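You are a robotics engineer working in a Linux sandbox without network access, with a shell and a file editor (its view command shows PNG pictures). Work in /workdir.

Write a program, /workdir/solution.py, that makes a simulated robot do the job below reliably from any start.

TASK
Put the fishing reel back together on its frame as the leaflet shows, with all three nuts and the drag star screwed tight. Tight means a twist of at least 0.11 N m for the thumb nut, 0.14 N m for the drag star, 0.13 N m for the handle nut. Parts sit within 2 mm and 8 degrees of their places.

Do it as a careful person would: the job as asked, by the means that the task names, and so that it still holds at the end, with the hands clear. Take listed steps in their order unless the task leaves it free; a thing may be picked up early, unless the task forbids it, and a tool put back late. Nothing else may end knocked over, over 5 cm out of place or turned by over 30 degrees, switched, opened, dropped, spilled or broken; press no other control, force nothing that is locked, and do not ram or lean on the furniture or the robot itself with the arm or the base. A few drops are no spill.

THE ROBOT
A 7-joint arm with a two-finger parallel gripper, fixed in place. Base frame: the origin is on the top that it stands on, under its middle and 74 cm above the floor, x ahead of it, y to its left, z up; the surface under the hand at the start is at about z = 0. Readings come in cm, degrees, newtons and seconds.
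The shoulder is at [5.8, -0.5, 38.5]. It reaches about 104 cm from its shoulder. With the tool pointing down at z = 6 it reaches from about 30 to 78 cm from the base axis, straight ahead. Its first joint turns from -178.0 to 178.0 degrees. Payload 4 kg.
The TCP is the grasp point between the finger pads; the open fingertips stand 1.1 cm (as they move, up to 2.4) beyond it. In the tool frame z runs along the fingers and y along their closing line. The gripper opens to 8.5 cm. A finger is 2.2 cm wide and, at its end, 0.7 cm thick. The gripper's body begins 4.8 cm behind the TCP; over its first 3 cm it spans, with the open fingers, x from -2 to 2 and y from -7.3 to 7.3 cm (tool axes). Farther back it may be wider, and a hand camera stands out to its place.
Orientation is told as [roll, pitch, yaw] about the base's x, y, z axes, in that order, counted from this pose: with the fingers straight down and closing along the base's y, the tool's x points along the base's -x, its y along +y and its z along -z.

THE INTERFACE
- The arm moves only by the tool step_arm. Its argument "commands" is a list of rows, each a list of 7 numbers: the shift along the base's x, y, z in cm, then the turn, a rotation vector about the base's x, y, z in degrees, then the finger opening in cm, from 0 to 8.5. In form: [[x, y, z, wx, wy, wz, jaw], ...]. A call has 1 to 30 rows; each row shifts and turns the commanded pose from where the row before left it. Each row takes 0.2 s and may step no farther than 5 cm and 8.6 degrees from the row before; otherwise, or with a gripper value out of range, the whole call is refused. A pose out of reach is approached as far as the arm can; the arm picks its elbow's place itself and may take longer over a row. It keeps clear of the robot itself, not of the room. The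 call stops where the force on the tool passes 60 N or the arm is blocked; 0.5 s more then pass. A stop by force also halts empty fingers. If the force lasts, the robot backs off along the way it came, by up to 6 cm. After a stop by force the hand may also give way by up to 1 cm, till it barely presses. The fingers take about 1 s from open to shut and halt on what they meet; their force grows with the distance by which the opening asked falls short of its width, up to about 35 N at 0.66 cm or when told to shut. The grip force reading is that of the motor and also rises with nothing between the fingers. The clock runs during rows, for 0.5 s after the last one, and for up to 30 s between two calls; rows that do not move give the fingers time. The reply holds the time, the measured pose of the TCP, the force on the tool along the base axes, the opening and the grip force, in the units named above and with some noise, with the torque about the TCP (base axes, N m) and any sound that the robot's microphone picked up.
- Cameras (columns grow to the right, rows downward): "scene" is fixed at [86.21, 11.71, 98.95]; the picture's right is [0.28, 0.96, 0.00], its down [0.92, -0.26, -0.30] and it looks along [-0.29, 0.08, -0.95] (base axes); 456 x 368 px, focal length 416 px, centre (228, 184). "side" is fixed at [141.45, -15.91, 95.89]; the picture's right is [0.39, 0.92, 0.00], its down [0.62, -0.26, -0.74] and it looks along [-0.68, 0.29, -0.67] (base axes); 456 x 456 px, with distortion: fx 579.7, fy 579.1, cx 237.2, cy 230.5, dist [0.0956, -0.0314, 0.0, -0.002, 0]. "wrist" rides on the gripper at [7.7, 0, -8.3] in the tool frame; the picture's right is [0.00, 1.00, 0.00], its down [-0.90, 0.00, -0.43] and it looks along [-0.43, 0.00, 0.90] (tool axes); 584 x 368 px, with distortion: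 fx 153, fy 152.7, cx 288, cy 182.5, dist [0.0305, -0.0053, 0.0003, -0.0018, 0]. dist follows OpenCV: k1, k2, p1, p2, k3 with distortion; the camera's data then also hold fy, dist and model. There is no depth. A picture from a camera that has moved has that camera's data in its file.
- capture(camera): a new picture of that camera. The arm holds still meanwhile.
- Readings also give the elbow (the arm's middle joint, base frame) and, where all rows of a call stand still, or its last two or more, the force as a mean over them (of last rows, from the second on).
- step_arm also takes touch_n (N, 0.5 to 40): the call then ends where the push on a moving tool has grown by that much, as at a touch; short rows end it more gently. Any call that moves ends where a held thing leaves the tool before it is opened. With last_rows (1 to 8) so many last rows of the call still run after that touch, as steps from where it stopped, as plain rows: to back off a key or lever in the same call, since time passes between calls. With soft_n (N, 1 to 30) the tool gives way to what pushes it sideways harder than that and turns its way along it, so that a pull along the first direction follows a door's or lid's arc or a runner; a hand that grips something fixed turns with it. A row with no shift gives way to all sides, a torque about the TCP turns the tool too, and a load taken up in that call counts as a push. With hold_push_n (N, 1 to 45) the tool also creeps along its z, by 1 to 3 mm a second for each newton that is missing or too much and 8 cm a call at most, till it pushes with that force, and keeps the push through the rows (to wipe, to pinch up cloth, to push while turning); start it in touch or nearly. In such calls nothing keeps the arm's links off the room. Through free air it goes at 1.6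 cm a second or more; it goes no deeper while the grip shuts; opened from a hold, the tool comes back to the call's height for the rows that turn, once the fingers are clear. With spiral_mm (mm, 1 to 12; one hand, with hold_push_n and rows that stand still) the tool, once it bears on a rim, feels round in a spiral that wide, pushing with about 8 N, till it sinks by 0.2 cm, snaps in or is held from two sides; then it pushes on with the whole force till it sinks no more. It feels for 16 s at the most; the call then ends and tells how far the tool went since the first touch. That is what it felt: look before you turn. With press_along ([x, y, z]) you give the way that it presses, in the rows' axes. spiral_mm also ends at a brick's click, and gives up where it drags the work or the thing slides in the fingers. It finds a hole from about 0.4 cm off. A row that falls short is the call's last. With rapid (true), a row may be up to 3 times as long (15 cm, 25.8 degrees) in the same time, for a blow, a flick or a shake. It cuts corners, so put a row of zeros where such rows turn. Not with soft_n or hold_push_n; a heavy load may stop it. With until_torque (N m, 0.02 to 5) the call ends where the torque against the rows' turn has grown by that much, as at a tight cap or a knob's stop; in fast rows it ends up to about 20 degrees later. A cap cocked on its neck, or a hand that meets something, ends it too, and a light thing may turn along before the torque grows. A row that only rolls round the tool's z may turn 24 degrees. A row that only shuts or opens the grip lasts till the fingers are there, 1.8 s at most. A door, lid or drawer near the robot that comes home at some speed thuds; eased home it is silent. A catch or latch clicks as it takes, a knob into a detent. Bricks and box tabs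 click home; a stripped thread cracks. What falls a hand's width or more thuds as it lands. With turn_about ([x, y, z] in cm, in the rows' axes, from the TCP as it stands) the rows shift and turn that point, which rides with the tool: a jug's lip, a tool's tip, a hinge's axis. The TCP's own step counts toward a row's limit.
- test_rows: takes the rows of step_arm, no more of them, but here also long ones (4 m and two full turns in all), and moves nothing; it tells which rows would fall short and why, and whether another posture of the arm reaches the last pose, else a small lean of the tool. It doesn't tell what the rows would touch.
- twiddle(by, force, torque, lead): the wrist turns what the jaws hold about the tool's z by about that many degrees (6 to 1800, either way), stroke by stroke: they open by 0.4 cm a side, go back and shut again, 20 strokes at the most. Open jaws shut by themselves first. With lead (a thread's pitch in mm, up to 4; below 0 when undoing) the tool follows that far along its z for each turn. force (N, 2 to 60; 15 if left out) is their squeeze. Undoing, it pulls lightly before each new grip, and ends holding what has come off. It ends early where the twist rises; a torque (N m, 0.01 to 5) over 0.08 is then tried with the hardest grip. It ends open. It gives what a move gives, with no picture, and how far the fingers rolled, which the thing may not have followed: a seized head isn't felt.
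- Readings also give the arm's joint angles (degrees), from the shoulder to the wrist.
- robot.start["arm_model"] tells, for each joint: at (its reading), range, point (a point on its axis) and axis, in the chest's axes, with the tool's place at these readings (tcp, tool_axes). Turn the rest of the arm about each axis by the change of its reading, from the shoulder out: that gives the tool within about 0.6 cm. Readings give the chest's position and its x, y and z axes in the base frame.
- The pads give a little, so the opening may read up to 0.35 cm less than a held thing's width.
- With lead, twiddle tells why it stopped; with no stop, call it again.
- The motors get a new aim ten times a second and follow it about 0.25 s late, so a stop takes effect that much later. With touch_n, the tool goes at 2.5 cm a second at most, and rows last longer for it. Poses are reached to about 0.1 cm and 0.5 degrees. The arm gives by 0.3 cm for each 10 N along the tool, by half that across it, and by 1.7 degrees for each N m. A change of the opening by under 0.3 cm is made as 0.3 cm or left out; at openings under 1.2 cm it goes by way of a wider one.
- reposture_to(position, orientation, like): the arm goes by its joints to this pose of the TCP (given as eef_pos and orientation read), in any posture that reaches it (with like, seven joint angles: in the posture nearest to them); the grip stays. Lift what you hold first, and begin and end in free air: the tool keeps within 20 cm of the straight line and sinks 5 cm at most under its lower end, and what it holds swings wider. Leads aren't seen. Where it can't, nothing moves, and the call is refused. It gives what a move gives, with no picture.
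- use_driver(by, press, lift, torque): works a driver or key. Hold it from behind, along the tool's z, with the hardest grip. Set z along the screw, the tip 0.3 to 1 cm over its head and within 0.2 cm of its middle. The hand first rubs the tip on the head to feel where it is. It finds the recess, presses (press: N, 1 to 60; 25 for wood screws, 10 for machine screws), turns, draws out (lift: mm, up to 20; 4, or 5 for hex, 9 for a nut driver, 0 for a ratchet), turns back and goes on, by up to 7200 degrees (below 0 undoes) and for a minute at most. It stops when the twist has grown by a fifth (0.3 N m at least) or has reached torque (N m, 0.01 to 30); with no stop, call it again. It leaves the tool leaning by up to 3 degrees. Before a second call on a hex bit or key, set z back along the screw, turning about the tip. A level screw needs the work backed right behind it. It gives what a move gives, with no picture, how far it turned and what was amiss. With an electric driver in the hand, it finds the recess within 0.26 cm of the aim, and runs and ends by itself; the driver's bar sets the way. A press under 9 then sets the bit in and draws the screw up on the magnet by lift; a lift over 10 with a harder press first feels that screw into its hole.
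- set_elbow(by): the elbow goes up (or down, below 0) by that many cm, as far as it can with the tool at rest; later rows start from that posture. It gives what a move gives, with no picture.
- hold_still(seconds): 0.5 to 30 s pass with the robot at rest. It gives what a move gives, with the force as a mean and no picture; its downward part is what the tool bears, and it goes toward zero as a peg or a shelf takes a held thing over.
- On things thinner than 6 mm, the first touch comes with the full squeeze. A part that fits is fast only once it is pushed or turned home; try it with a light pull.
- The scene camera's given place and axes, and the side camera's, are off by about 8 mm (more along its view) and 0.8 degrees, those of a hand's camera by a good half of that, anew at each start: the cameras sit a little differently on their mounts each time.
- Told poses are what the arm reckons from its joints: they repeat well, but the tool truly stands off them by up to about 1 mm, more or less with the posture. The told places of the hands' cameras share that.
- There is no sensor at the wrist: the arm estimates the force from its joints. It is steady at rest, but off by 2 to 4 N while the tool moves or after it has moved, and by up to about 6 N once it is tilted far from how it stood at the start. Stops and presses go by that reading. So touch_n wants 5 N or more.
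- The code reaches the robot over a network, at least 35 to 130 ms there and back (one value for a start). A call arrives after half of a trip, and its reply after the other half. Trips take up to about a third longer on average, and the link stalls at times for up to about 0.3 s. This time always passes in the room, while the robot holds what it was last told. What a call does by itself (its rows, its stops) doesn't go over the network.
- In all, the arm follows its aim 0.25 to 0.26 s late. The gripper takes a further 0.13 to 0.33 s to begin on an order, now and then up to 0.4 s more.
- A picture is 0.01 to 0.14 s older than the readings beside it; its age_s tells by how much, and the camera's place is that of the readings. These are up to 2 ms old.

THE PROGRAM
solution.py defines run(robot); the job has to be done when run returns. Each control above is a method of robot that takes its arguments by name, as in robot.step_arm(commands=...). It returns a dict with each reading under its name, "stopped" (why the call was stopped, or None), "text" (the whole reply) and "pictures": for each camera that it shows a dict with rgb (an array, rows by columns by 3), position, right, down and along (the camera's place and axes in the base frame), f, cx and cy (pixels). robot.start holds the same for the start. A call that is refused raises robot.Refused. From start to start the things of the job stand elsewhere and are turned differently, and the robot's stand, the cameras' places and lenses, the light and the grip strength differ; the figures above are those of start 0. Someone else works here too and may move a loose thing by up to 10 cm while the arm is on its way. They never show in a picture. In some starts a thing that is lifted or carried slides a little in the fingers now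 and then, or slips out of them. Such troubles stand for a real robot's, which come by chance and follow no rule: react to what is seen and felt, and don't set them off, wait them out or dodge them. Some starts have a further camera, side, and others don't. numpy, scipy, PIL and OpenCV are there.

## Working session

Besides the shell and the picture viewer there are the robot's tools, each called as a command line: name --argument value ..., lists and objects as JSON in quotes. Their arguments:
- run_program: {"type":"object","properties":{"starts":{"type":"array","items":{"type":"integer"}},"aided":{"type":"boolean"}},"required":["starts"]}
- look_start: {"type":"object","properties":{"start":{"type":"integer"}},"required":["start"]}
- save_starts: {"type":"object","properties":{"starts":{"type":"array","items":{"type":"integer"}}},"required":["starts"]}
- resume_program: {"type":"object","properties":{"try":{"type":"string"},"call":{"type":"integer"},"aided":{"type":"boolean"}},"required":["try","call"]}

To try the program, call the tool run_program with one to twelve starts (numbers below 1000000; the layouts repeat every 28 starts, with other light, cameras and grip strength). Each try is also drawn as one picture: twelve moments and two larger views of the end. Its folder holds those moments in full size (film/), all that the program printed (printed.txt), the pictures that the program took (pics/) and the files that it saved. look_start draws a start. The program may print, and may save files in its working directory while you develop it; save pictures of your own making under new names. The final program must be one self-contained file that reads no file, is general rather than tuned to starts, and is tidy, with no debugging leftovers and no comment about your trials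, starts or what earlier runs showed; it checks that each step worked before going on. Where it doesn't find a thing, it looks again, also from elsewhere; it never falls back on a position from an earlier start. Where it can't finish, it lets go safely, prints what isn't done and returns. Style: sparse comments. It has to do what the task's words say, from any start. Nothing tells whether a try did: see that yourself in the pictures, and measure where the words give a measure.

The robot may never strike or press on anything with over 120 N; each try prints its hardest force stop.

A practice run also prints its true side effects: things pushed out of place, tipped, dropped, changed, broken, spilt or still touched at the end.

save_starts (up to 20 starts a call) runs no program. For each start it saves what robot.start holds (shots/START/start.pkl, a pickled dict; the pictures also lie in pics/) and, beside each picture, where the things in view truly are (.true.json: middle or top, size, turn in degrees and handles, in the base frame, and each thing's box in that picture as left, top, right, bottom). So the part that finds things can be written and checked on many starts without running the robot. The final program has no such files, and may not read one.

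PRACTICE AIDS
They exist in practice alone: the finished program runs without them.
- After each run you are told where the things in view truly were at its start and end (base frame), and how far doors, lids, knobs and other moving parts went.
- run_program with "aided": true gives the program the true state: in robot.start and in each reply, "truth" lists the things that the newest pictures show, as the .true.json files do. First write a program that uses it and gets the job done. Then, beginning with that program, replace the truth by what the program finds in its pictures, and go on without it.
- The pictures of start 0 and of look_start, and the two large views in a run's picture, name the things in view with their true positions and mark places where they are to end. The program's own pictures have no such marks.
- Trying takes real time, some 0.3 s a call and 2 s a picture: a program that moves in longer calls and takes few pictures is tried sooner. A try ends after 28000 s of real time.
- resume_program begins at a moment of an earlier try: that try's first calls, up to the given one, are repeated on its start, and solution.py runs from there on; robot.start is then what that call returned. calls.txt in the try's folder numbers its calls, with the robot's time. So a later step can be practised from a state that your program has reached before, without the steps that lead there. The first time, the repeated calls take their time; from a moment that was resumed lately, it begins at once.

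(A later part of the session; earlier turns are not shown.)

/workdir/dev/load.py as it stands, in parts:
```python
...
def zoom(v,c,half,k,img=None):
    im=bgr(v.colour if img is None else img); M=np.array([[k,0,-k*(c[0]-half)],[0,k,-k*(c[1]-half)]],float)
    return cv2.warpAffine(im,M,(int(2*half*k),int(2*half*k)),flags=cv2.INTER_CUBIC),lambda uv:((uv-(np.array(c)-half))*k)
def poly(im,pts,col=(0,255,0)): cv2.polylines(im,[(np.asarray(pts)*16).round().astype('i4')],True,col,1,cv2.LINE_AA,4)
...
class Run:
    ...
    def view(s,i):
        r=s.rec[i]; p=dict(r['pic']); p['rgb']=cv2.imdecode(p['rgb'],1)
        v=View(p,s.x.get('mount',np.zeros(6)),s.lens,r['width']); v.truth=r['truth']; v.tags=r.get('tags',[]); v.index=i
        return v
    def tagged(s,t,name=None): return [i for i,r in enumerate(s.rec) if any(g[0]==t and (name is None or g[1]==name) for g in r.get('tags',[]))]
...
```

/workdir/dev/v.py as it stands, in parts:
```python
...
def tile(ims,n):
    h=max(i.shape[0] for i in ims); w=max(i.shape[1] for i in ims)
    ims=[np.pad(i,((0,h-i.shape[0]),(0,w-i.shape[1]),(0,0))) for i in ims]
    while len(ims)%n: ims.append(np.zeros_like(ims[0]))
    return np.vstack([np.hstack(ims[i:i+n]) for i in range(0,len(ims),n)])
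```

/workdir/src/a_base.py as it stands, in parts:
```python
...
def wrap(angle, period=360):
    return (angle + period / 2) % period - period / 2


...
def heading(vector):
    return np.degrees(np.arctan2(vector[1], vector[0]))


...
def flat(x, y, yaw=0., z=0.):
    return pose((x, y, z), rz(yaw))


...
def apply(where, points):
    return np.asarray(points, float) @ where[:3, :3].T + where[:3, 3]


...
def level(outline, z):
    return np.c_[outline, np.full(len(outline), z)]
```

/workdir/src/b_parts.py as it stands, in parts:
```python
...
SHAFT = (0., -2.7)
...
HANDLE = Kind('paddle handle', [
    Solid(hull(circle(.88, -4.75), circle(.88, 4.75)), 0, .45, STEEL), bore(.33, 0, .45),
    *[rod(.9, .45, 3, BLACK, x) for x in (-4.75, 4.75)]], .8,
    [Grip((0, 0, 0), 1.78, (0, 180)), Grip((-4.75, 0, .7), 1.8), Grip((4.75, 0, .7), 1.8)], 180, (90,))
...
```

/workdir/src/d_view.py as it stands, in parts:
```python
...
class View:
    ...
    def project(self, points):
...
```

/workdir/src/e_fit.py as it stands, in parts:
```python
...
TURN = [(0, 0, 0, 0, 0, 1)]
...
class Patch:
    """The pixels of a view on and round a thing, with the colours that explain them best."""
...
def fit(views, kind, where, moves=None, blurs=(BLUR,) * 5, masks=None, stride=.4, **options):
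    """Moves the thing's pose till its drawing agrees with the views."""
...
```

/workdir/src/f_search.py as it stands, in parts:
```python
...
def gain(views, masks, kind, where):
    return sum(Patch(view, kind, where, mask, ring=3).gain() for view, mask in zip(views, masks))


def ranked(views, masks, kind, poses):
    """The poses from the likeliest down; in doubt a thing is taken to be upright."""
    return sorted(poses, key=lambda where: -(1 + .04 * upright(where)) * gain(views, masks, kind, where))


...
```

```bash
cd /workdir; ls runs/019_start110 runs/019_start110/film | head -40; awk '/DONE drag star/{f=1} f{print}' runs/019_start110/log.txt | cut -c1-260
```

```text
runs/019_start110:
calls.txt
film
film.png
log.txt
pics
printed.txt
rec.pkl
solution.py

runs/019_start110/film:
00_0s.png
01_30s.png
02_102s.png
03_128s.png
04_166s.png
05_241s.png
06_300s.png
07_448s.png
08_633s.png
09_854s.png
10_1200s.png
11_1283s.png
[969s #336 p55 r1697] DONE drag star
[970s #337 p55 r1699]    . step 1  p [54.02, 9.63, 22.31] o [0.4, 0.5, 62.8] F [0.3, -0.8, 0.6] w 6.16 g 0.1 q [33, 39, 36, 93, -26, 57, -106] 
[977s #338 p55 r1705]    . repo 0  p [16.09, 6.55, 15.52] o [0.1, -30.1, -147.2] F [1.5, -0.8, 0.7] w 6.16 g 0.0 q [32, 34, 0, 139, 1, 38, -1] 
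[977s #339 p56 r1706] confirm paddle handle [14.95  6.08  0.  ] moved 0.256 up 1.0 score 0.529 1 
[977s #339 p56 r1707] grasp paddle handle direct False tilt 30.0 30.0 opening 2.9 of 20 r 10.815
[980s #340 p56 r1709]    . step 1  p [16.1, 6.56, 15.51] o [0.2, -30.1, -147.3] F [1.4, -0.8, 0.7] w 2.89 g 0.1 q [32, 34, 0, 139, 1, 38, -1] ['mean force: [1.4, -0.79, 0.65]']
[982s #341 p56 r1712]    . repo 0  p [20.15, 4.29, 7.27] o [0.1, -30.2, -137.9] F [-0.6, -2.6, 1.0] w 2.89 g 0.1 q [30, 50, 0, 135, 15, 25, -3] 
[982s #342 p57 r1713] confirm paddle handle [14.99  6.1   0.  ] moved 0.048 up 1.0 score 0.587 2 
[983s #343 p57 r1714]    . step 1  p [19.96, 4.06, 6.86] o [0.2, -30.0, -138.8] F [1.1, -2.7, 0.7] w 2.89 g 0.1 q [29, 51, 0, 135, 15, 24, -4] 
[984s #344 p57 r1715]    . step 1  p [19.91, 4.15, 6.84] o [-0.3, -29.8, -138.5] F [-0.1, -3.3, 1.3] w 2.89 g 0.0 q [29, 51, 0, 135, 15, 24, -3] 
[984s #345 p57 r1716]    . step 1  p [19.84, 4.03, 6.84] o [0.2, -30.0, -138.8] F [0.5, -2.5, 1.4] w 2.89 g 0.0 q [29, 51, 0, 135, 15, 24, -4] 
[985s #346 p57 r1716]    . step 1  p [19.93, 4.15, 6.85] o [0.2, -30.0, -138.8] F [-0.1, -2.8, 1.3] w 2.89 g 0.0 q [29, 51, 0, 135, 15, 24, -4] 
[987s #347 p57 r1717]    . step 4 {'touch_n': 8.0} p [18.35, 2.77, 3.37] o [0.2, -30.1, -138.8] F [0.2, -1.0, 0.9] w 2.89 g 0.0 q [31, 59, 3, 137, 17, 14, -5] 
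[988s #348 p57 r1718]    . step 1  p [18.35, 2.77, 3.39] o [0.2, -30.0, -138.8] F [0.3, -0.8, 1.3] w 1.84 g 23.6 q [31, 59, 3, 137, 17, 14, -5] ['mean force: [0.22, -0.88, 1.13]']
[988s #349 p58 r1719] gripped paddle handle 1.84 0.146
[990s #350 p58 r1721]    . step 3  p [18.41, 2.75, 4.58] o [0.2, -30.0, -138.8] F [1.0, -1.4, -0.5] w 1.84 g 23.9 q [30, 56, 3, 138, 17, 16, -4] 
[990s #350 p58 r1722] STAGE paddle handle [40.85 19.7   0.  ] 1.0
[992s #351 p58 r1725]    . step 4  p [29.31, 12.42, 8.17] o [-0.4, -30.3, -138.4] F [-0.2, -2.7, -1.5] w 1.84 g 23.6 q [29, 51, -5, 112, 11, 48, -1] 
[994s #352 p58 r1729]    . repo 0  p [42.41, 15.19, 7.66] o [0.3, -29.9, -165.2] F [0.8, -2.0, 0.8] w 1.84 g 23.8 q [20, 59, 0, 84, -3, 66, -4] 
[998s #353 p58 r1733]    . step 12 {'touch_n': 8.0} p [42.47, 15.19, 3.36] o [0.3, -29.9, -165.1] F [-1.4, -1.4, 1.7] w 1.84 g 24.2 q [20, 64, 0, 83, -3, 62, -4] ["stopped in row 12: the force on the tool changed by as much as was asked; the commanded pose now
[999s #354 p58 r1734]    . step 1  p [42.46, 15.19, 3.35] o [0.3, -29.9, -165.1] F [-1.3, -1.3, 1.3] w 3.0 g 0.0 q [20, 64, 0, 83, -3, 62, -4] ['mean force: [-1.32, -1.4, 1.34]']
[1000s #355 p58 r1735]    . step 1  p [42.41, 15.3, 4.33] o [0.3, -29.8, -165.1] F [1.0, -1.6, 2.6] w 3.0 g 0.0 q [20, 63, 0, 84, -3, 63, -4] 
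[1001s #356 p58 r1736]    . step 2  p [42.44, 15.25, 10.35] o [0.3, -29.8, -165.1] F [0.0, 0.2, -0.9] w 3.0 g 0.1 q [20, 56, 0, 85, -2, 69, -4] 
[1005s #357 p58 r1740]    . repo 0  p [34.2, 15.97, 10.52] o [0.2, -0.2, -150.6] F [0.3, -0.8, -1.3] w 3.0 g 0.1 q [29, 37, 0, 130, 1, 14, -1] 
[1007s #359 p59 r1742]    . repo 0  p [38.61, 8.09, 10.51] o [0.1, -0.3, -150.6] F [0.2, -2.3, -0.8] w 3.0 g 0.0 q [13, 38, -1, 128, 2, 15, 13] 
[1009s #361 p60 r1745]    . repo 0  p [29.72, 23.75, 10.58] o [-0.1, -0.1, -150.6] F [-0.2, -0.2, 1.6] w 3.0 g 0.2 q [45, 37, 0, 128, -1, 15, -14] 
[1009s #362 p61 r1748] confirm paddle handle [40.87 19.65  0.  ] moved 0.049 up 1.0 score 0.789 3 (0, 90)
[1009s #362 p61 r1749] grasp paddle handle direct True tilt 0.0 0.0 opening 2.88 of 12 r 40.026
[1013s #363 p61 r1751]    . step 1  p [29.73, 23.73, 10.58] o [-0.1, -0.1, -150.6] F [-0.1, 0.1, 1.6] w 3.0 g 0.1 q [45, 37, 0, 128, -1, 15, -14] ['mean force: [-0.13, 0.08, 1.52]']
[1018s #364 p61 r1756]    . repo 0  p [40.97, 19.65, 7.0] o [-0.2, 0.0, -76.4] F [-0.2, -1.3, -0.2] w 3.0 g 0.1 q [28, 46, -2, 116, 4, 19, 71] 
[1018s #365 p62 r1757] confirm paddle handle [40.89 19.64  0.  ] moved 0.023 up 1.0 score 0.804 2 
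[1020s #366 p62 r1758]    . step 1  p [40.97, 19.65, 6.51] o [-0.2, -0.1, -76.4] F [-0.1, -0.9, 0.5] w 3.0 g 0.1 q [28, 47, -2, 116, 4, 18, 71] 
[1020s #367 p62 r1758]    . step 1  p [40.8, 19.59, 6.34] o [0.2, 0.0, -75.8] F [0.3, -2.2, 0.4] w 3.0 g 0.0 q [28, 47, -1, 116, 4, 17, 71] 
[1021s #368 p62 r1759]    . step 1  p [40.92, 19.66, 6.49] o [0.3, 0.0, -76.4] F [-0.4, -2.3, 0.8] w 3.0 g 0.0 q [28, 47, -1, 116, 4, 17, 71] 
[1022s #369 p62 r1760]    . step 1  p [40.94, 19.65, 6.49] o [-0.2, 0.0, -76.4] F [-0.6, -2.5, 1.2] w 3.0 g 0.0 q [28, 47, -2, 116, 4, 18, 71] 
[1024s #370 p62 r1762]    . step 4 {'touch_n': 8.0} p [40.94, 19.66, 2.39] o [-0.2, -0.1, -76.3] F [0.5, -1.8, -1.0] w 3.0 g 0.2 q [28, 53, -1, 115, 4, 13, 70] 
[1025s #371 p62 r1764]    . step 1  p [40.92, 19.64, 2.45] o [-0.2, -0.1, -76.4] F [0.1, -1.9, -0.5] w 1.77 g 24.5 q [28, 52, -1, 115, 4, 13, 70] ['mean force: [0.02, -1.78, -0.66]']
[1025s #372 p63 r1765] gripped paddle handle 1.77 0.128
[1026s #373 p63 r1766]    . step 2  p [40.91, 19.66, 3.64] o [-0.2, 0.0, -76.4] F [-0.9, -1.8, -1.4] w 1.77 g 23.7 q [28, 51, -1, 115, 4, 14, 70] 
[1029s #374 p63 r1770]    . step 2  p [40.87, 19.65, 9.53] o [-0.3, -0.1, -76.4] F [0.6, -2.3, -1.1] w 1.77 g 24.2 q [28, 42, -2, 116, 3, 22, 72] 
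[1032s #375 p63 r1775]    . repo 0  p [54.03, 9.48, 25.32] o [-0.1, -0.1, -135.1] F [0.2, -2.2, -0.5] w 1.77 g 23.9 q [12, 33, 2, 91, -1, 56, 35] 
[1035s #376 p63 r1780]    . step 2 {'touch_n': 8.0} p [53.96, 9.55, 19.36] o [-0.1, -0.1, -135.0] F [0.6, 0.1, -0.8] w 1.77 g 23.6 q [12, 38, 1, 95, -1, 47, 35] 
[1035s #377 p64 r1780] slide paddle handle 0.204 0.19 0.0
[1036s #378 p64 r1782]    . step 1  p [53.96, 9.54, 19.35] o [-0.1, -0.1, -135.0] F [0.6, 0.2, -0.8] w 1.77 g 24.3 q [12, 38, 1, 95, -1, 47, 35] ['mean force: [0.57, 0.17, -0.79]']
[1037s #379 p64 r1783]    . step 1  p [53.98, 9.62, 19.3] o [-0.1, -0.2, -135.5] F [1.5, -1.1, -0.5] w 1.77 g 23.6 q [12, 38, 1, 95, -1, 47, 34] 
[1038s #380 p64 r1785]    . step 1  p [53.99, 9.61, 19.43] o [-0.5, 0.1, -135.1] F [1.9, -0.3, -0.4] w 1.77 g 24.0 q [11, 38, 1, 95, -1, 48, 35] 
[1039s #381 p64 r1786]    . step 1  p [53.93, 9.53, 19.36] o [0.0, -0.1, -135.0] F [1.7, -0.3, 0.2] w 1.77 g 24.0 q [12, 38, 1, 95, -1, 47, 35] 
[1041s #382 p64 r1792]    . step 9 {'touch_n': 8.0} p [53.97, 9.53, 16.4] o [-0.1, -0.1, -135.0] F [0.5, -0.8, 1.4] w 1.77 g 23.3 q [12, 41, 1, 96, -1, 43, 35] ["stopped in row 9: the force on the tool changed by as much as was asked; the commanded pose now li
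[1041s #382 p64 r1792] foot paddle handle 0.05
[1042s #383 p64 r1796]    . step 1  p [53.97, 9.53, 16.4] o [-0.1, -0.1, -135.0] F [0.9, -0.7, 0.9] w 2.68 g 0.1 q [12, 41, 1, 96, -1, 43, 35] ['mean force: [0.79, -0.76, 1.06]']
[1043s #384 p64 r1796]    . step 1  p [53.94, 9.53, 17.38] o [0.0, -0.1, -135.0] F [0.0, -2.5, 0.7] w 2.68 g 0.0 q [12, 40, 1, 96, -1, 44, 35] 
[1043s #384 p64 r1796] DONE paddle handle
[1045s #385 p64 r1798]    . step 3  p [53.88, 9.55, 26.39] o [-0.1, -0.1, -135.1] F [1.4, -2.0, 1.2] w 2.68 g 0.0 q [12, 32, 1, 90, 0, 58, 34] 
[1049s #386 p64 r1803]    . repo 0  p [52.03, 21.97, 14.13] o [0.1, -0.2, 171.1] F [-0.4, -2.5, 1.3] w 2.68 g 0.0 q [26, 45, 0, 92, -1, 43, -34] 
[1050s #387 p64 r1804]    . step 1  p [51.98, 21.95, 11.15] o [0.1, -0.2, 171.1] F [-0.1, -2.0, 1.3] w 2.68 g 0.1 q [26, 48, 0, 93, -1, 39, -34] 
[1050s #388 p65 r1804] confirm handle nut [59.58 20.81  0.  ] moved 0.019 up 1.0 score 0.663 1 
[1050s #388 p65 r1806] grasp handle nut direct True tilt 0.0 0.0 opening 3.17 of 13 r 57.484
[1053s #389 p65 r1808]    . step 1  p [52.02, 21.96, 11.2] o [0.0, -0.2, 171.1] F [0.0, -2.1, 1.6] w 3.19 g 0.1 q [26, 48, 0, 93, -1, 39, -34] ['mean force: [-0.01, -2.14, 1.61]']
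[1054s #390 p65 r1810]    . step 1  p [52.04, 21.98, 14.23] o [0.0, -0.1, 171.1] F [0.6, -0.1, 1.2] w 3.19 g 0.0 q [26, 45, 0, 92, -1, 43, -34] 
[1056s #391 p65 r1812]    . repo 0  p [59.64, 20.78, 16.05] o [0.1, -0.1, -164.9] F [0.5, 0.8, 0.6] w 3.19 g 0.1 q [21, 50, 0, 76, 0, 54, -6] 
[1057s #392 p65 r1813]    . step 3  p [59.64, 20.78, 7.04] o [0.1, -0.1, -164.9] F [0.5, -0.1, 2.3] w 3.19 g 0.1 q [21, 58, 0, 78, 0, 44, -6] 
[1057s #393 p66 r1813] confirm handle nut [59.58 20.83  0.  ] moved 0.011 up 1.0 score 0.673 2 
[1058s #394 p66 r1814]    . step 1  p [59.63, 20.79, 6.58] o [0.1, 0.0, -164.9] F [0.2, 0.0, 2.7] w 3.19 g 0.0 q [21, 59, 0, 78, 0, 43, -6] 
[1059s #395 p66 r1815]    . step 1  p [59.58, 20.9, 6.54] o [0.1, -0.1, -164.9] F [1.1, -0.9, 2.0] w 3.19 g 0.1 q [21, 59, 0, 78, 0, 43, -6] 
[1060s #396 p66 r1816]    . step 1  p [59.61, 20.8, 6.52] o [0.1, -0.1, -164.9] F [0.3, -0.3, 2.2] w 3.19 g 0.0 q [21, 59, 0, 78, 0, 43, -6] 
[1061s #397 p66 r1816]    . step 1  p [59.52, 20.86, 6.53] o [-0.5, 0.0, -165.4] F [0.0, -1.1, 0.2] w 3.19 g 0.0 q [21, 59, -1, 78, 0, 43, -6] 
[1063s #398 p66 r1819]    . step 4 {'touch_n': 8.0} p [59.51, 20.83, 2.45] o [-0.4, -0.1, -165.4] F [1.0, -0.5, 0.5] w 3.19 g 0.0 q [21, 63, 0, 78, 0, 40, -6] 
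[1064s #399 p66 r1820]    . step 1  p [59.51, 20.83, 2.47] o [-0.5, 0.4, -165.4] F [0.4, -1.3, 0.6] w 2.07 g 24.4 q [21, 63, 0, 78, 0, 39, -6] ['mean force: [0.59, -1.1, 0.49]']
[1064s #400 p67 r1820] gripped handle nut 2.07 0.079
[1065s #401 p67 r1822]    . step 3  p [59.51, 20.84, 3.72] o [-0.5, 0.4, -165.4] F [0.3, -1.6, -1.0] w 2.07 g 24.1 q [21, 61, 0, 78, 0, 40, -6] 
[1068s #402 p67 r1829]    . step 6  p [59.5, 20.84, 24.75] o [-0.5, 0.4, -165.4] F [-0.5, 0.0, -0.2] w 2.07 g 24.1 q [20, 43, -1, 72, 0, 64, -7] 
[1070s #403 p67 r1831]    . repo 0  p [53.91, 9.59, 22.41] o [-0.5, 0.5, 179.5] F [0.1, -0.8, 0.3] w 2.07 g 24.3 q [11, 35, 1, 94, -1, 51, -11] 
[1072s #404 p67 r1834]    . step 1 {'touch_n': 8.0} p [53.91, 9.62, 19.35] o [-0.5, 0.5, 179.6] F [1.8, -0.8, -0.4] w 2.07 g 23.8 q [11, 38, 1, 96, -1, 46, -10] 
[1072s #405 p68 r1834] slide handle nut 0.211 -0.17 0.0
[1073s #406 p68 r1836]    . step 1  p [53.92, 9.62, 19.41] o [-0.5, 0.5, 179.6] F [1.8, -0.9, -0.4] w 2.07 g 23.9 q [11, 38, 1, 96, -1, 46, -10] ['mean force: [1.8, -0.87, -0.49]']
[1073s #407 p68 r1837]    . step 1  p [53.8, 9.67, 19.27] o [-0.5, 0.5, 179.5] F [2.8, -1.0, -1.0] w 2.07 g 24.4 q [12, 38, 1, 96, -1, 46, -11] 
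[1074s #408 p68 r1838]    . step 1  p [53.87, 9.6, 19.46] o [-0.5, 0.5, 179.6] F [1.4, -1.7, -1.5] w 2.07 g 24.0 q [11, 37, 1, 96, -1, 46, -10] 
[1075s #409 p68 r1840]    . step 1  p [53.87, 9.61, 19.33] o [-0.3, 0.0, 179.6] F [1.9, -1.3, 0.3] w 2.07 g 23.9 q [12, 38, 1, 95, -1, 47, -11] 
[1077s #410 p68 r1848]    . step 6 {'touch_n': 8.0} p [53.95, 9.62, 17.49] o [-0.3, 0.1, 179.5] F [1.3, -1.6, 2.9] w 2.03 g 23.8 q [12, 40, 1, 96, -1, 44, -11] ["stopped in row 6: the force on the tool changed by as much as was asked; the commanded pose now li
[1077s #410 p68 r1848] foot handle nut -0.151
[1078s #411 p68 r1851]    . step 1  p [53.95, 9.62, 17.48] o [-0.3, 0.0, 179.5] F [1.3, -1.5, 2.4] w 2.93 g 0.1 q [12, 40, 1, 96, -1, 44, -11] ['mean force: [1.32, -1.57, 2.59]']
[1079s #412 p68 r1852]    . step 1  p [53.94, 9.61, 18.51] o [-0.3, 0.1, 179.5] F [-0.8, -1.7, -0.3] w 2.93 g 0.1 q [12, 39, 1, 96, -1, 46, -11] 
[1080s #413 p68 r1853]    . step 1  p [53.94, 9.61, 18.48] o [-0.3, 0.0, 179.5] F [-0.9, -1.6, -0.3] w 2.93 g 0.1 q [12, 39, 1, 96, -1, 46, -11] ['mean force: [-0.83, -1.64, -0.3]']
[1080s #414 p68 r1854]    . step 1  p [53.97, 9.62, 21.51] o [-0.3, 0.1, 179.5] F [-0.9, -0.3, -1.4] w 2.93 g 0.1 q [12, 36, 1, 94, -1, 50, -11] 
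[1081s #415 p68 r1855]    . repo 0  p [53.92, 9.64, 22.49] o [-0.3, 0.1, -180.0] F [-1.2, -1.2, 0.2] w 2.93 g 0.0 q [12, 35, 1, 93, -1, 52, -10] 
[1082s #416 p68 r1856]    . step 1  p [53.98, 9.64, 20.42] o [-0.3, 0.0, -180.0] F [0.0, -2.9, -1.2] w 2.93 g 0.0 q [11, 37, 1, 94, -1, 49, -10] 
[1083s #417 p68 r1857]    . step 1  p [53.88, 9.56, 20.42] o [0.2, 0.2, -180.0] F [0.6, -2.4, -0.6] w 2.93 g 0.1 q [12, 37, 1, 95, 0, 48, -11] 
[1084s #418 p68 r1858]    . step 1  p [54.01, 9.59, 20.45] o [0.3, -0.3, -180.0] F [-0.5, -2.2, -0.5] w 2.93 g 0.0 q [12, 37, 1, 94, 0, 49, -11] 
[1084s #419 p68 r1858]    . step 1  p [53.95, 9.69, 20.42] o [-0.3, 0.1, -180.0] F [-0.5, -2.0, -0.5] w 2.93 g 0.1 q [12, 37, 1, 94, -1, 48, -10] 
[1086s #420 p68 r1860]    . step 3 {'touch_n': 8.0} p [53.88, 9.68, 17.86] o [-0.3, 0.0, -180.0] F [-1.2, -0.8, 1.9] w 2.93 g 0.0 q [12, 39, 1, 96, -1, 45, -10] 
[1087s #421 p68 r1861]    . step 1  p [53.9, 9.67, 17.93] o [-0.3, 0.1, -180.0] F [-1.1, -0.8, 1.9] w 2.93 g 0.0 q [12, 39, 1, 96, -1, 45, -10] ['mean force: [-1.16, -0.79, 1.9]']
[1087s #422 p68 r1862]    . step 1  p [53.91, 9.56, 17.89] o [0.2, 0.2, -180.0] F [-0.3, -1.4, 0.5] w 2.93 g 0.1 q [12, 39, 1, 96, -1, 45, -11] 
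[1088s #423 p68 r1863]    . step 1  p [53.94, 9.65, 17.8] o [-0.1, -0.3, -179.9] F [-1.4, -2.3, -0.2] w 2.93 g 0.1 q [12, 40, 1, 95, -1, 45, -10] 
[1089s #424 p68 r1864]    . step 1  p [53.99, 9.66, 17.96] o [-0.1, -0.2, -179.9] F [-0.8, -2.4, -0.3] w 2.93 g 0.1 q [12, 39, 1, 95, -1, 46, -10] 
[1138s #425 p68 r2093]    . twid 0 {'by': 720, 'torque': 0.20800000000000002, 'lead': 1} p [53.93, 9.61, 17.94] o [-0.4, -0.1, -0.4] F [-1.0, -0.3, -0.7] w 3.12 g 0.0 q [41, 47, 48, 97, -41, 56, -157] ['mean force: [-1.03, -0.23, -0.75]', 'fingers rolled: 720.
[1138s #425 p68 r2093] twiddled handle nut 15.026 720.0 0.0
[1139s #426 p68 r2094]    . step 1  p [53.92, 9.68, 17.68] o [0.1, 0.0, -0.4] F [0.2, -1.4, 0.9] w 3.12 g 0.1 q [40, 47, 48, 97, -42, 56, -157] 
[1139s #427 p68 r2095]    . step 1  p [53.96, 9.58, 17.77] o [0.1, 0.0, -0.4] F [0.8, -1.8, 0.7] w 3.12 g 0.1 q [40, 47, 48, 97, -41, 56, -157] 
[1140s #428 p68 r2095]    . step 1  p [53.86, 9.63, 17.67] o [0.1, 0.0, -0.4] F [0.5, -1.8, 1.0] w 3.12 g 0.2 q [40, 47, 48, 97, -42, 55, -156] 
[1141s #429 p68 r2097]    . step 1  p [53.98, 9.57, 17.66] o [0.1, 0.0, -0.4] F [0.2, -2.0, 1.0] w 3.12 g 0.0 q [40, 47, 48, 97, -42, 56, -156] 
[1199s #430 p68 r2318]    . twid 0 {'by': 720, 'torque': 0.20800000000000002, 'lead': 1} p [53.94, 9.63, 17.46] o [-0.1, 0.7, -0.8] F [-0.6, -0.2, -1.6] w 3.12 g 0.0 q [40, 48, 48, 96, -41, 56, -157] ['mean force: [-0.52, -0.21, -1.67]', 'fingers rolled: 720.0
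[1199s #430 p68 r2318] twiddled handle nut 14.546 1440.0 0.0
[1200s #431 p68 r2319]    . step 1  p [53.94, 9.56, 17.52] o [0.2, -0.1, -0.7] F [0.5, -1.2, 0.3] w 3.12 g 0.1 q [40, 47, 48, 97, -42, 55, -156] 
[1201s #432 p68 r2320]    . step 1  p [53.89, 9.67, 17.51] o [-0.3, -0.2, -0.8] F [1.2, -2.0, -0.9] w 3.12 g 0.0 q [41, 47, 48, 97, -42, 55, -157] 
[1202s #433 p68 r2321]    . step 1  p [53.94, 9.59, 17.53] o [0.2, -0.1, -0.7] F [0.5, -0.9, -0.6] w 3.12 g 0.1 q [40, 47, 48, 97, -42, 55, -156] 
[1268s #434 p68 r2601]    . twid 0 {'by': 720, 'torque': 0.20800000000000002, 'lead': 1} p [53.96, 9.61, 17.36] o [0.5, -0.2, 34.2] F [0.3, -1.3, 1.0] w 3.12 g 0.0 q [35, 44, 39, 97, -35, 52, -127] ['mean force: [0.33, -1.25, 1.03]', 'fingers rolled: 680.0', '
[1268s #434 p68 r2601] twiddled handle nut 14.446 2120.0 0.208
[1269s #435 p68 r2603]    . step 4  p [53.97, 9.59, 21.39] o [0.4, -0.2, 34.2] F [0.4, -0.2, -0.8] w 3.12 g 0.1 q [36, 41, 41, 95, -32, 57, -130] 
[1269s #435 p68 r2603] DONE handle nut
[1270s #436 p68 r2605]    . step 1  p [53.96, 9.62, 24.38] o [0.4, -0.2, 34.2] F [-1.2, 0.6, -0.1] w 3.12 g 0.0 q [37, 38, 43, 93, -30, 60, -131] 
[1276s #437 p68 r2613]    . repo 0  p [46.74, 12.08, 20.63] o [0.0, -0.1, 161.5] F [0.0, -1.3, 0.3] w 3.12 g 0.0 q [17, 30, 0, 107, 0, 43, -34] 
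[1277s #439 p69 r2615]    . repo 0  p [43.8, 3.59, 20.65] o [-0.1, -0.1, 161.4] F [-0.8, 0.1, 0.1] w 3.12 g 0.1 q [6, 26, 0, 116, -1, 38, -23] 
[1280s #441 p70 r2618]    . repo 0  p [49.57, 20.63, 20.62] o [0.1, -0.1, 161.5] F [-0.9, -1.9, -1.1] w 3.12 g 0.0 q [26, 36, 1, 96, -1, 48, -43] 
[1280s #442 p71 r2620] HANDLE 8.968
[1282s #443 p71 r2622]    . step 1  p [49.56, 20.59, 20.64] o [0.0, -0.1, 161.4] F [-0.8, -1.8, -1.1] w 4.12 g 0.0 q [26, 36, 1, 96, -1, 48, -43] ['mean force: [-0.85, -1.82, -1.09]']
[1283s #444 p71 r2623]    . step 5  p [49.6, 20.55, 30.05] o [0.0, -0.1, 161.4] F [1.8, -1.0, 0.0] w 4.12 g 0.1 q [26, 29, 1, 88, -1, 63, -43] 
```

```bash
cd /workdir; for d in runs/019_start1*; do echo $d $(grep -h "HANDLE" $d/log.txt | tail -1 | cut -c1-80) $(grep -h "foot paddle" $d/log.txt | tail -1| cut -d']' -f2) $(grep -h "foot handle nut" $d/log.txt | tail -1| cut -d']' -f2)  $(grep -h "twiddled handle nut" $d/log.txt | tail -1| cut -d']' -f2); done; cat runs/019_start110/printed.txt | tail -30
```

```text
runs/019_start100 [1279s #392 p66 r2573] HANDLE 0.218 foot paddle handle 0.06 foot handle nut -0.134 twiddled handle nut 14.396 2123.0 0.208
runs/019_start101 [1275s #396 p66 r2566] HANDLE 0.913 foot paddle handle 0.04 foot handle nut 0.01 twiddled handle nut 14.526 2133.0 0.208
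runs/019_start102
runs/019_start103 [1299s #439 p72 r2595] HANDLE 1.164 foot paddle handle 1.77 foot handle nut 0.03 twiddled handle nut 14.456 2141.0 0.208
runs/019_start104 [1456s #505 p95 r2729] HANDLE 0.58 foot paddle handle 0.25 foot handle nut 0.03 twiddled handle nut 14.496 2124.0 0.208
runs/019_start105 [1559s #477 p93 r3129] HANDLE 0.657 foot paddle handle 0.04 foot handle nut 0.05 twiddled handle nut 14.436 2125.0 0.208
runs/019_start106 [1347s #448 p72 r2655] HANDLE 0.264 foot paddle handle 0.04 foot handle nut 0.03 twiddled handle nut 14.296 2122.0 0.208
runs/019_start107 [1353s #434 p75 r2772] HANDLE 0.612 foot paddle handle 0.02 foot handle nut 0.04 twiddled handle nut 14.406 2128.0 0.208
runs/019_start108 [1312s #416 p71 r2648] HANDLE 0.736 foot paddle handle -0.0 foot handle nut 0.02 twiddled handle nut 14.356 2127.0 0.208
runs/019_start109 [1427s #523 p89 r2781] HANDLE 0.084 foot paddle handle 0.03 foot handle nut 0.02 twiddled handle nut 14.226 2141.0 0.208
runs/019_start110 [1280s #442 p71 r2620] HANDLE 8.968 foot paddle handle 0.05 foot handle nut -0.151 twiddled handle nut 14.446 2120.0 0.208
runs/019_start111 [1364s #468 p86 r2618] HANDLE 0.027 foot paddle handle 0.07 foot handle nut 0.03 twiddled handle nut 14.456 2121.0 0.208
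Stopped: the handle does not lie along the frame. Not done: the handle.
```

```bash
cd /workdir; export OMP_NUM_THREADS=1; cat > dev/t_hyaw.py <<'E'
exec(open('/workdir/dev/load.py').read())
import sys
ims=[]
for s in sys.argv[1:]:
    try: R=Run(s)
    except Exception as e: print(s,e); continue
    fr=R.x['frame']; H=fr@flat(*SHAFT,0,13.9)
    idx=R.tagged('hand','paddle handle')
    if not idx: continue
    out=[]
    for i in range(idx[-1],len(R.rec)):
        v=R.view(i)
        g=[fit([v],HANDLE,H@flat(0,0,t),TURN) for t in range(-20,21,10)]
        w=ranked([v],[v.clear],HANDLE,g)[0]
        out.append((i,round(wrap(heading(w[:3,0])-heading(fr[:3,0]),180),1),round(Patch(v,HANDLE,w).seen,2), round(gain([v],[v.clear],HANDLE,w))))
        if s.endswith('110'):
            c=v.project(H[:3,3]); im,f=zoom(v,c,80,2.5)
            for so in HANDLE.solids: poly(im,f(v.project(apply(H,level(so.outline,so.top)))))
            ims.append(im)
    print(s,out)
cv2.imwrite('pics/m.png',tile(ims,4))
E
rm -f pics/m.png; python dev/t_hyaw.py $(cd runs; ls -d 019*); cat dev/v.py
```

```text
019_start100 [(58, np.float64(0.8), np.float32(0.87), 388), (59, np.float64(-20.0), np.float32(0.0), 0), (60, np.float64(-20.0), np.float32(0.0), 0), (61, np.float64(-20.0), np.float32(0.0), 0), (62, np.float64(23.2), np.float32(0.66), 706), (63, np.float64(-0.2), np.float32(1.0), 2932), (64, np.float64(-0.4), np.float32(1.0), 2517), (65, np.float64(0.0), np.float32(1.0), 6202)]
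019_start101 [(58, np.float64(24.5), np.float32(0.64), 824), (59, np.float64(-23.2), np.float32(0.08), 527), (60, np.float64(-20.0), np.float32(0.0), 0), (61, np.float64(-20.0), np.float32(0.0), 0), (62, np.float64(1.7), np.float32(0.66), 711), (63, np.float64(0.9), np.float32(1.0), 3213), (64, np.float64(-0.0), np.float32(1.0), 7400), (65, np.float64(2.1), np.float32(1.0), 3313)]
019_start103 [(64, np.float64(0.3), np.float32(0.92), 676), (65, np.float64(-18.9), np.float32(0.15), 1707), (66, np.float64(-20.0), np.float32(0.0), 0), (67, np.float64(-20.0), np.float32(0.0), 0), (68, np.float64(-20.0), np.float32(0.64), 740), (69, np.float64(1.2), np.float32(1.0), 2306), (70, np.float64(-0.1), np.float32(1.0), 2346), (71, np.float64(1.0), np.float32(1.0), 5383)]
019_start104 [(87, np.float64(23.0), np.float32(0.67), 789), (88, np.float64(-20.0), np.float32(0.0), 0), (89, np.float64(-20.0), np.float32(0.0), 0), (90, np.float64(-20.0), np.float32(0.0), 0), (91, np.float64(-2.4), np.float32(0.7), 1657), (92, np.float64(-0.6), np.float32(1.0), 3403), (93, np.float64(-0.4), np.float32(1.0), 6363), (94, np.float64(0.2), np.float32(1.0), 4808)]
019_start105 [(85, np.float64(-0.4), np.float32(0.94), 719), (86, np.float64(-20.0), np.float32(0.0), 0), (87, np.float64(-20.0), np.float32(0.0), 0), (88, np.float64(-20.0), np.float32(0.0), 0), (89, np.float64(-20.0), np.float32(0.66), 828), (90, np.float64(0.7), np.float32(1.0), 3359), (91, np.float64(-0.2), np.float32(1.0), 3257), (92, np.float64(0.4), np.float32(1.0), 8441)]
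019_start106 [(64, np.float64(-0.9), np.float32(0.91), 614), (65, np.float64(1.6), np.float32(0.0), 347), (66, np.float64(-20.0), np.float32(0.0), 0), (67, np.float64(-20.0), np.float32(0.0), 0), (68, np.float64(0.4), np.float32(1.0), 4365), (69, np.float64(0.3), np.float32(1.0), 3709), (70, np.float64(-0.1), np.float32(1.0), 3432), (71, np.float64(0.5), np.float32(1.0), 7554)]
019_start107 [(67, np.float64(23.5), np.float32(0.76), 1685), (68, np.float64(-20.0), np.float32(0.0), 0), (69, np.float64(-20.0), np.float32(0.0), 0), (70, np.float64(-20.0), np.float32(0.0), 0), (71, np.float64(1.8), np.float32(0.65), 951), (72, np.float64(0.6), np.float32(1.0), 4311), (73, np.float64(0.2), np.float32(1.0), 9416), (74, np.float64(1.8), np.float32(0.99), 3772)]
019_start108 [(63, np.float64(20.0), np.float32(0.77), 1291), (64, np.float64(-2.8), np.float32(0.16), 4009), (65, np.float64(-20.0), np.float32(0.0), 0), (66, np.float64(-20.0), np.float32(0.0), 0), (67, np.float64(-3.5), np.float32(0.65), 641), (68, np.float64(-0.7), np.float32(1.0), 2549), (69, np.float64(-1.3), np.float32(1.0), 5931), (70, np.float64(0.0), np.float32(1.0), 3952)]
019_start109 [(81, np.float64(-23.8), np.float32(0.63), 638), (82, np.float64(-0.0), np.float32(0.02), 7960), (83, np.float64(-20.0), np.float32(0.0), 0), (84, np.float64(-20.0), np.float32(0.0), 0), (85, np.float64(-0.3), np.float32(0.72), 961), (86, np.float64(0.1), np.float32(1.0), 2553), (87, np.float64(0.1), np.float32(1.0), 5138), (88, np.float64(0.8), np.float32(1.0), 5014)]
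019_start110 [(63, np.float64(24.3), np.float32(0.67), 753), (64, np.float64(-2.6), np.float32(0.19), 6947), (65, np.float64(-20.0), np.float32(0.0), 0), (66, np.float64(-20.0), np.float32(0.0), 0), (67, np.float64(-3.0), np.float32(0.65), 1169), (68, np.float64(-9.0), np.float32(1.0), 3028), (69, np.float64(-9.0), np.float32(1.0), 6090), (70, np.float64(-8.8), np.float32(1.0), 4032)]
019_start111 [(78, np.float64(0.6), np.float32(0.94), 579), (79, np.float64(-3.5), np.float32(0.02), 2461), (80, np.float64(-20.0), np.float32(0.0), 0), (81, np.float64(-20.0), np.float32(0.0), 0), (82, np.float64(1.5), np.float32(0.83), 924), (83, np.float64(0.0), np.float32(1.0), 3813), (84, np.float64(0.0), np.float32(1.0), 7288), (85, np.float64(-0.5), np.float32(1.0), 5044)]
import pickle,sys,numpy as np,cv2
def crop(p,c,half,k):
    im=p['rgb'][...,::-1]
    M=np.array([[k,0,-k*(c[0]-half)],[0,k,-k*(c[1]-half)]],float)
    return cv2.warpAffine(np.ascontiguousarray(im),M,(int(2*half*k),int(2*half*k)),flags=cv2.INTER_CUBIC)
def proj(p,P):
    q=(np.asarray(P,float)-p['position'])@np.array([p['right'],p['down'],p['along']]).T
    x=q[...,0]/q[...,2]; y=q[...,1]/q[...,2]; r2=x*x+y*y; d=p.get('dist',np.zeros(5)); g=1+d[0]*r2+d[1]*r2*r2
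    return np.stack([(x*g+2*d[2]*x*y+d[3]*(r2+2*x*x))*p['f']+p['cx'],(y*g+d[2]*(r2+2*y*y)+2*d[3]*x*y)*p.get('fy',p['f'])+p['cy']],-1)
def tile(ims,n):
    h=max(i.shape[0] for i in ims); w=max(i.shape[1] for i in ims)
    ims=[np.pad(i,((0,h-i.shape[0]),(0,w-i.shape[1]),(0,0))) for i in ims]
    while len(ims)%n: ims.append(np.zeros_like(ims[0]))
    return np.vstack([np.hstack(ims[i:i+n]) for i in range(0,len(ims),n)])
```

View /workdir/pics/m.png

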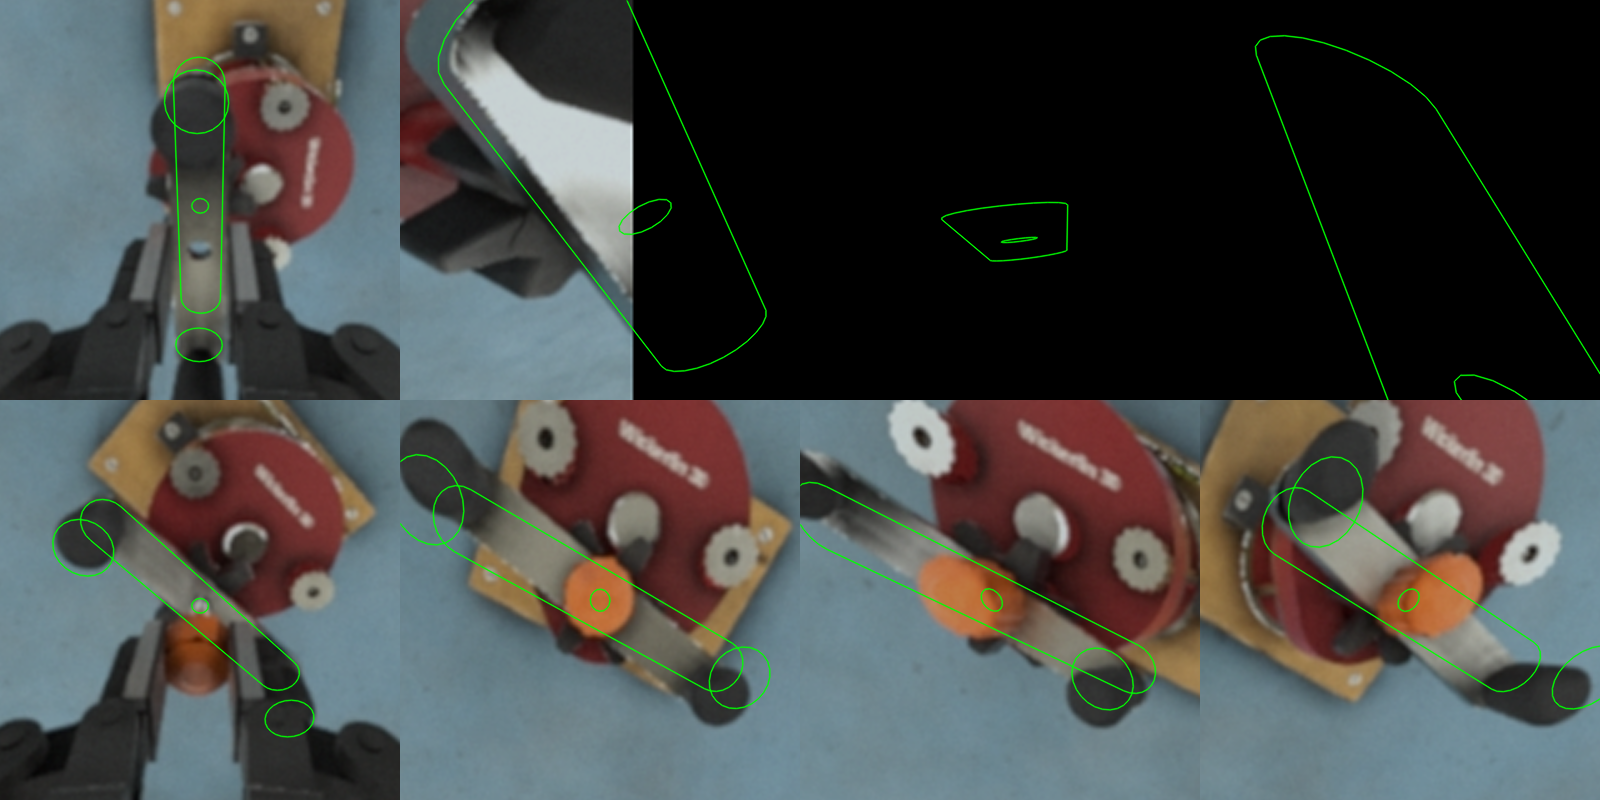

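```bash
cd /workdir; for d in runs/019_start1*; do echo "== $d"; grep -hE "\] (SLIP|TROUBLE|STAGE|SEEK)" $d/log.txt | sed -E 's/ r[0-9]+\]/]/' | cut -c1-110 | head -14; done
```

```text
== runs/019_start100
== runs/019_start101
== runs/019_start102
[210s #97 p26] SLIP pinion [53.5   9.03  6.77]
[210s #97 p26] SEEK pinion [53.5   9.03  0.  ] 27
[238s #110 p32] TROUBLE there is no way to take hold of the pinion
[250s #116 p35] TROUBLE there is no way to take hold of the pinion
[266s #122 p38] TROUBLE there is no way to take hold of the pinion
[280s #128 p41] TROUBLE there is no way to take hold of the pinion
[280s #128 p41] SEEK pinion [49.14 21.14  0.  ] 27
[306s #135 p44] SEEK pinion [54.89 29.08  0.  ] 27
[336s #142 p47] SEEK pinion [54.89 29.08  0.  ] 66
[379s #161 p56] SEEK pinion [49.14 21.14  0.  ] 27
[413s #174 p62] TROUBLE there is no way to take hold of the pinion
[426s #180 p65] TROUBLE there is no way to take hold of the pinion
[439s #186 p68] TROUBLE there is no way to take hold of the pinion
[452s #192 p71] TROUBLE there is no way to take hold of the pinion
== runs/019_start103
[358s #187 p43] TROUBLE the side cover slid in the fingers
[358s #187 p43] STAGE side cover [45.92 12.95  0.  ] 1.0
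== runs/019_start104
[109s #36 p17] TROUBLE the line spool has moved
[114s #42 p20] SEEK line spool [43.64 57.31  0.  ] 27
[300s #141 p40] SLIP main gear [33.56 45.25  6.61]
[300s #141 p40] SEEK main gear [33.56 45.25  0.  ] 27
[483s #242 p61] TROUBLE the side cover slid in the fingers
[483s #242 p61] STAGE side cover [55.    3.89  0.  ] 1.0
[1024s #380 p78] STAGE drag star [ 46.   -11.11   0.  ] 1.0
== runs/019_start105
[1035s #348 p61] SLIP paddle handle [45.6  18.39 20.55]
[1035s #348 p61] SEEK paddle handle [45.6  18.39  0.  ] 27
[1104s #364 p69] SEEK paddle handle [55.1  14.05  0.  ] 27
[1222s #388 p77] SLIP paddle handle [62.2   1.01 17.3 ]
[1222s #388 p77] SEEK paddle handle [62.2   1.01  0.  ] 27
== runs/019_start106
[672s #281 p51] TROUBLE the thumb nut slid in the fingers
[672s #281 p51] STAGE thumb nut [44.94 14.04  0.  ] 1.0
== runs/019_start107
[207s #91 p25] TROUBLE the grip missed the pinion
[214s #95 p27] SEEK pinion [ 64.75 -10.1    0.  ] 27
== runs/019_start108
[888s #302 p54] STAGE drag star [ 42.97 -17.05   0.  ] 1.0
== runs/019_start109
[377s #209 p47] TROUBLE the thumb nut slid in the fingers
[377s #209 p47] STAGE thumb nut [47.01 23.93  0.  ] 1.0
[453s #265 p52] TROUBLE the thumb nut did not go on
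[453s #265 p52] STAGE thumb nut [47.01 23.93  0.  ] 1.0
[952s #386 p64] STAGE drag star [ 62.01 -12.07   0.  ] 1.0
[1115s #440 p73] SEEK paddle handle [67.24 -2.73  0.  ] 27
== runs/019_start110
[990s #350 p58] STAGE paddle handle [40.85 19.7   0.  ] 1.0
== runs/019_start111
[116s #48 p19] TROUBLE the line spool slid in the fingers
[116s #48 p19] STAGE line spool [59.84 -3.1   0.  ] 1.0
[187s #97 p28] STAGE bridge plate [44.84 38.9   0.  ] 1.0
[282s #140 p36] TROUBLE the pinion has moved
[286s #144 p38] SEEK pinion [69.61 33.9   0.  ] 27
```

```bash
cd /workdir; grep -v "   \. " runs/019_start102/log.txt | sed -E 's/ r[0-9]+\]/]/' | cut -c1-170 | sed -n 1,60p; head -5 runs/019_start110/calls.txt; tail -12 runs/019_start110/calls.txt | cut -c1-150
```

```text
[43s #19 p9] calibrated [-0.52 -0.14  0.97  0.07  0.13 -0.15] [54.89 29.08] -0.034 0.105 49 leaflet [60.91 63.67] -0.034 13.326
[77s #31 p15] found bridge plate [16.39 40.44  0.  ] -159.23 1.0 0.817
[77s #31 p15] found paddle handle [67.39 45.63  0.  ] 16.862 1.0 0.717
[77s #31 p15] found spool block [35.89 37.08  0.  ] 0.01 1.0 0.7
[77s #31 p15] found thumb nut [79.92 24.05  0.  ] 0.0 1.0 0.773
[77s #31 p15] found drag star [83.52 35.13  0.  ] 43.603 1.0 0.722
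[77s #31 p15] found thumb nut [47.59 21.91  0.  ] 0.0 1.0 0.722
[77s #31 p15] found drag sleeve [57.26 21.71  0.  ] 0.0 1.0 0.7
[77s #31 p15] found handle nut [56.   41.14  0.  ] 0.0 1.0 0.701
[77s #31 p15] found washer peg [27.61 26.99  0.  ] 7.802 1.0 0.635
[77s #31 p15] found drag washer [27.61 26.99  1.5 ] 7.802 1.0 0.635
[77s #31 p15] found line spool [33.5 16.6  0. ] 0.0 1.0 0.624
[77s #31 p15] found main gear [39.74 29.54  0.  ] 0.0 1.0 0.639
[77s #31 p15] found side cover [67.88 17.64  0.  ] 127.909 1.0 0.559
[77s #31 p15] found pinion [53.41  9.1   0.  ] 0.0 1.0 0.488
[103s #33 p16] confirm line spool [33.52 16.58  0.  ] moved 0.031 up 1.0 score 0.814 1 
[103s #33 p16] grasp line spool direct True tilt 0.0 0.0 opening 1.88 of 12 r 32.142
[108s #36 p17] confirm line spool [33.52 16.58  0.  ] moved 0.006 up 1.0 score 0.748 2 
[114s #42 p18] gripped line spool 0.8 0.065
[124s #47 p19] slide line spool 0.048 0.028 0.0
[134s #53 p19] foot line spool -0.02
[137s #55 p19] DONE line spool
[142s #58 p20] confirm bridge plate [16.38 40.43  0.  ] moved 0.016 up 1.0 score 0.852 1 
[142s #58 p20] grasp bridge plate direct True tilt 0.0 0.0 opening 1.9 of 12 r 42.049
[149s #63 p21] confirm bridge plate [16.39 40.43  0.  ] moved 0.009 up 1.0 score 0.798 2 
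[156s #70 p22] gripped bridge plate 0.8 0.028
[175s #75 p23] slide bridge plate 0.281 -0.029 0.0
[179s #77 p23] foot bridge plate 2.68
[184s #79 p23] SPIRAL bridge plate -0.043 0.169
[186s #81 p23] DONE bridge plate
[196s #84 p24] confirm pinion [53.43  9.05  0.  ] moved 0.054 up 1.0 score 0.655 1 
[196s #84 p24] grasp pinion direct True tilt 0.0 0.0 opening 2.62 of 12 r 48.298
[199s #87 p25] confirm pinion [53.43  9.04  0.  ] moved 0.012 up 1.0 score 0.575 2 
[206s #94 p26] gripped pinion 1.48 0.045
[210s #97 p26] SLIP pinion [53.5   9.03  6.77]
[210s #97 p26] SEEK pinion [53.5   9.03  0.  ] 27
[227s #104 p29] found pinion [49.56 21.85  0.8 ] -29.556 0.0 0.475
[238s #110 p32] stray pinion [49.54 21.52  1.1 ] 0.396
[238s #110 p32] stray pinion [49.14 22.72  3.1 ] 0.188
[238s #110 p32] fallen pinion [49.54 21.52  1.1 ] (array([49.13, 21.13,  0.8 ]), 90, 842) (array([49.14, 21.13,  0.78]), 90, 838) (array([49.13, 21.12,  0.79]), 88, 836) 
[238s #110 p32] confirm pinion [49.55 21.87  0.8 ] moved 0.001 up 0.0 score 0.528 3 (0, 90)
[238s #110 p32] confirm thumb nut [47.58 21.92  0.  ] moved 0.013 up 1.0 score 0.575 1 
[238s #110 p32] TROUBLE there is no way to take hold of the pinion
[250s #116 p35] stray pinion [49.14 21.53  1.5 ] 0.392
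[250s #116 p35] stray pinion [48.74 22.73  3.5 ] 0.187
[250s #116 p35] fallen pinion [49.14 21.53  1.5 ] (array([49.14, 21.13,  0.8 ]), 90, 768) (array([49.14, 21.12,  0.76]), 90, 759) (array([49.14, 21.12,  0.77]), 90, 760) 
[250s #116 p35] confirm pinion [48.86 20.64  0.8 ] moved 1.402 up 0.0 score 0.521 3 (0, 90)
[250s #116 p35] confirm thumb nut [47.56 21.91  0.  ] moved 0.028 up 1.0 score 0.559 1 
[250s #116 p35] TROUBLE there is no way to take hold of the pinion
[266s #122 p38] stray pinion [49.67 22.17  1.1 ] 0.373
[266s #122 p38] stray pinion [48.87 22.57  3.5 ] 0.192
[266s #122 p38] fallen pinion [49.67 22.17  1.1 ] (array([49.28, 21.38,  0.8 ]), 90, 809) (array([49.01, 21.81,  1.52]), 90, 354) (array([49.14, 21.13,  0.81]), 89, 819) 
[266s #122 p38] confirm pinion [49.57 21.85  0.8 ] moved 1.4 up 0.0 score 0.517 3 (0, 90)
[266s #122 p38] confirm thumb nut [47.61 21.9   0.  ] moved 0.051 up 1.0 score 0.564 1 
[266s #122 p38] TROUBLE there is no way to take hold of the pinion
[280s #128 p41] stray pinion [49.15 21.53  1.5 ] 0.395
[280s #128 p41] stray pinion [48.75 22.73  3.5 ] 0.186
[280s #128 p41] fallen pinion [49.15 21.53  1.5 ] (array([49.15, 21.14,  0.8 ]), 90, 800) (array([49.15, 21.14,  0.77]), 90, 793) (array([49.15, 21.13,  0.77]), 89, 794) 
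[280s #128 p41] confirm pinion [49.56 21.87  0.8 ] moved 0.01 up 0.0 score 0.527 3 (0, 90)
[280s #128 p41] confirm thumb nut [47.57 21.92  0.  ] moved 0.038 up 1.0 score 0.557 1 
1 1.3 s step_arm
2 10.1 s reposture_to
3 10.1 s capture
4 11.2 s reposture_to
5 11.2 s capture
433 1201.7 s step_arm
434 1267.5 s twiddle
435 1268.8 s step_arm
436 1270.0 s step_arm
437 1275.8 s reposture_to
438 1275.9 s capture
439 1277.4 s reposture_to
440 1277.4 s capture
441 1279.5 s reposture_to
442 1279.6 s capture
443 1281.6 s step_arm
444 1283.3 s step_arm
```

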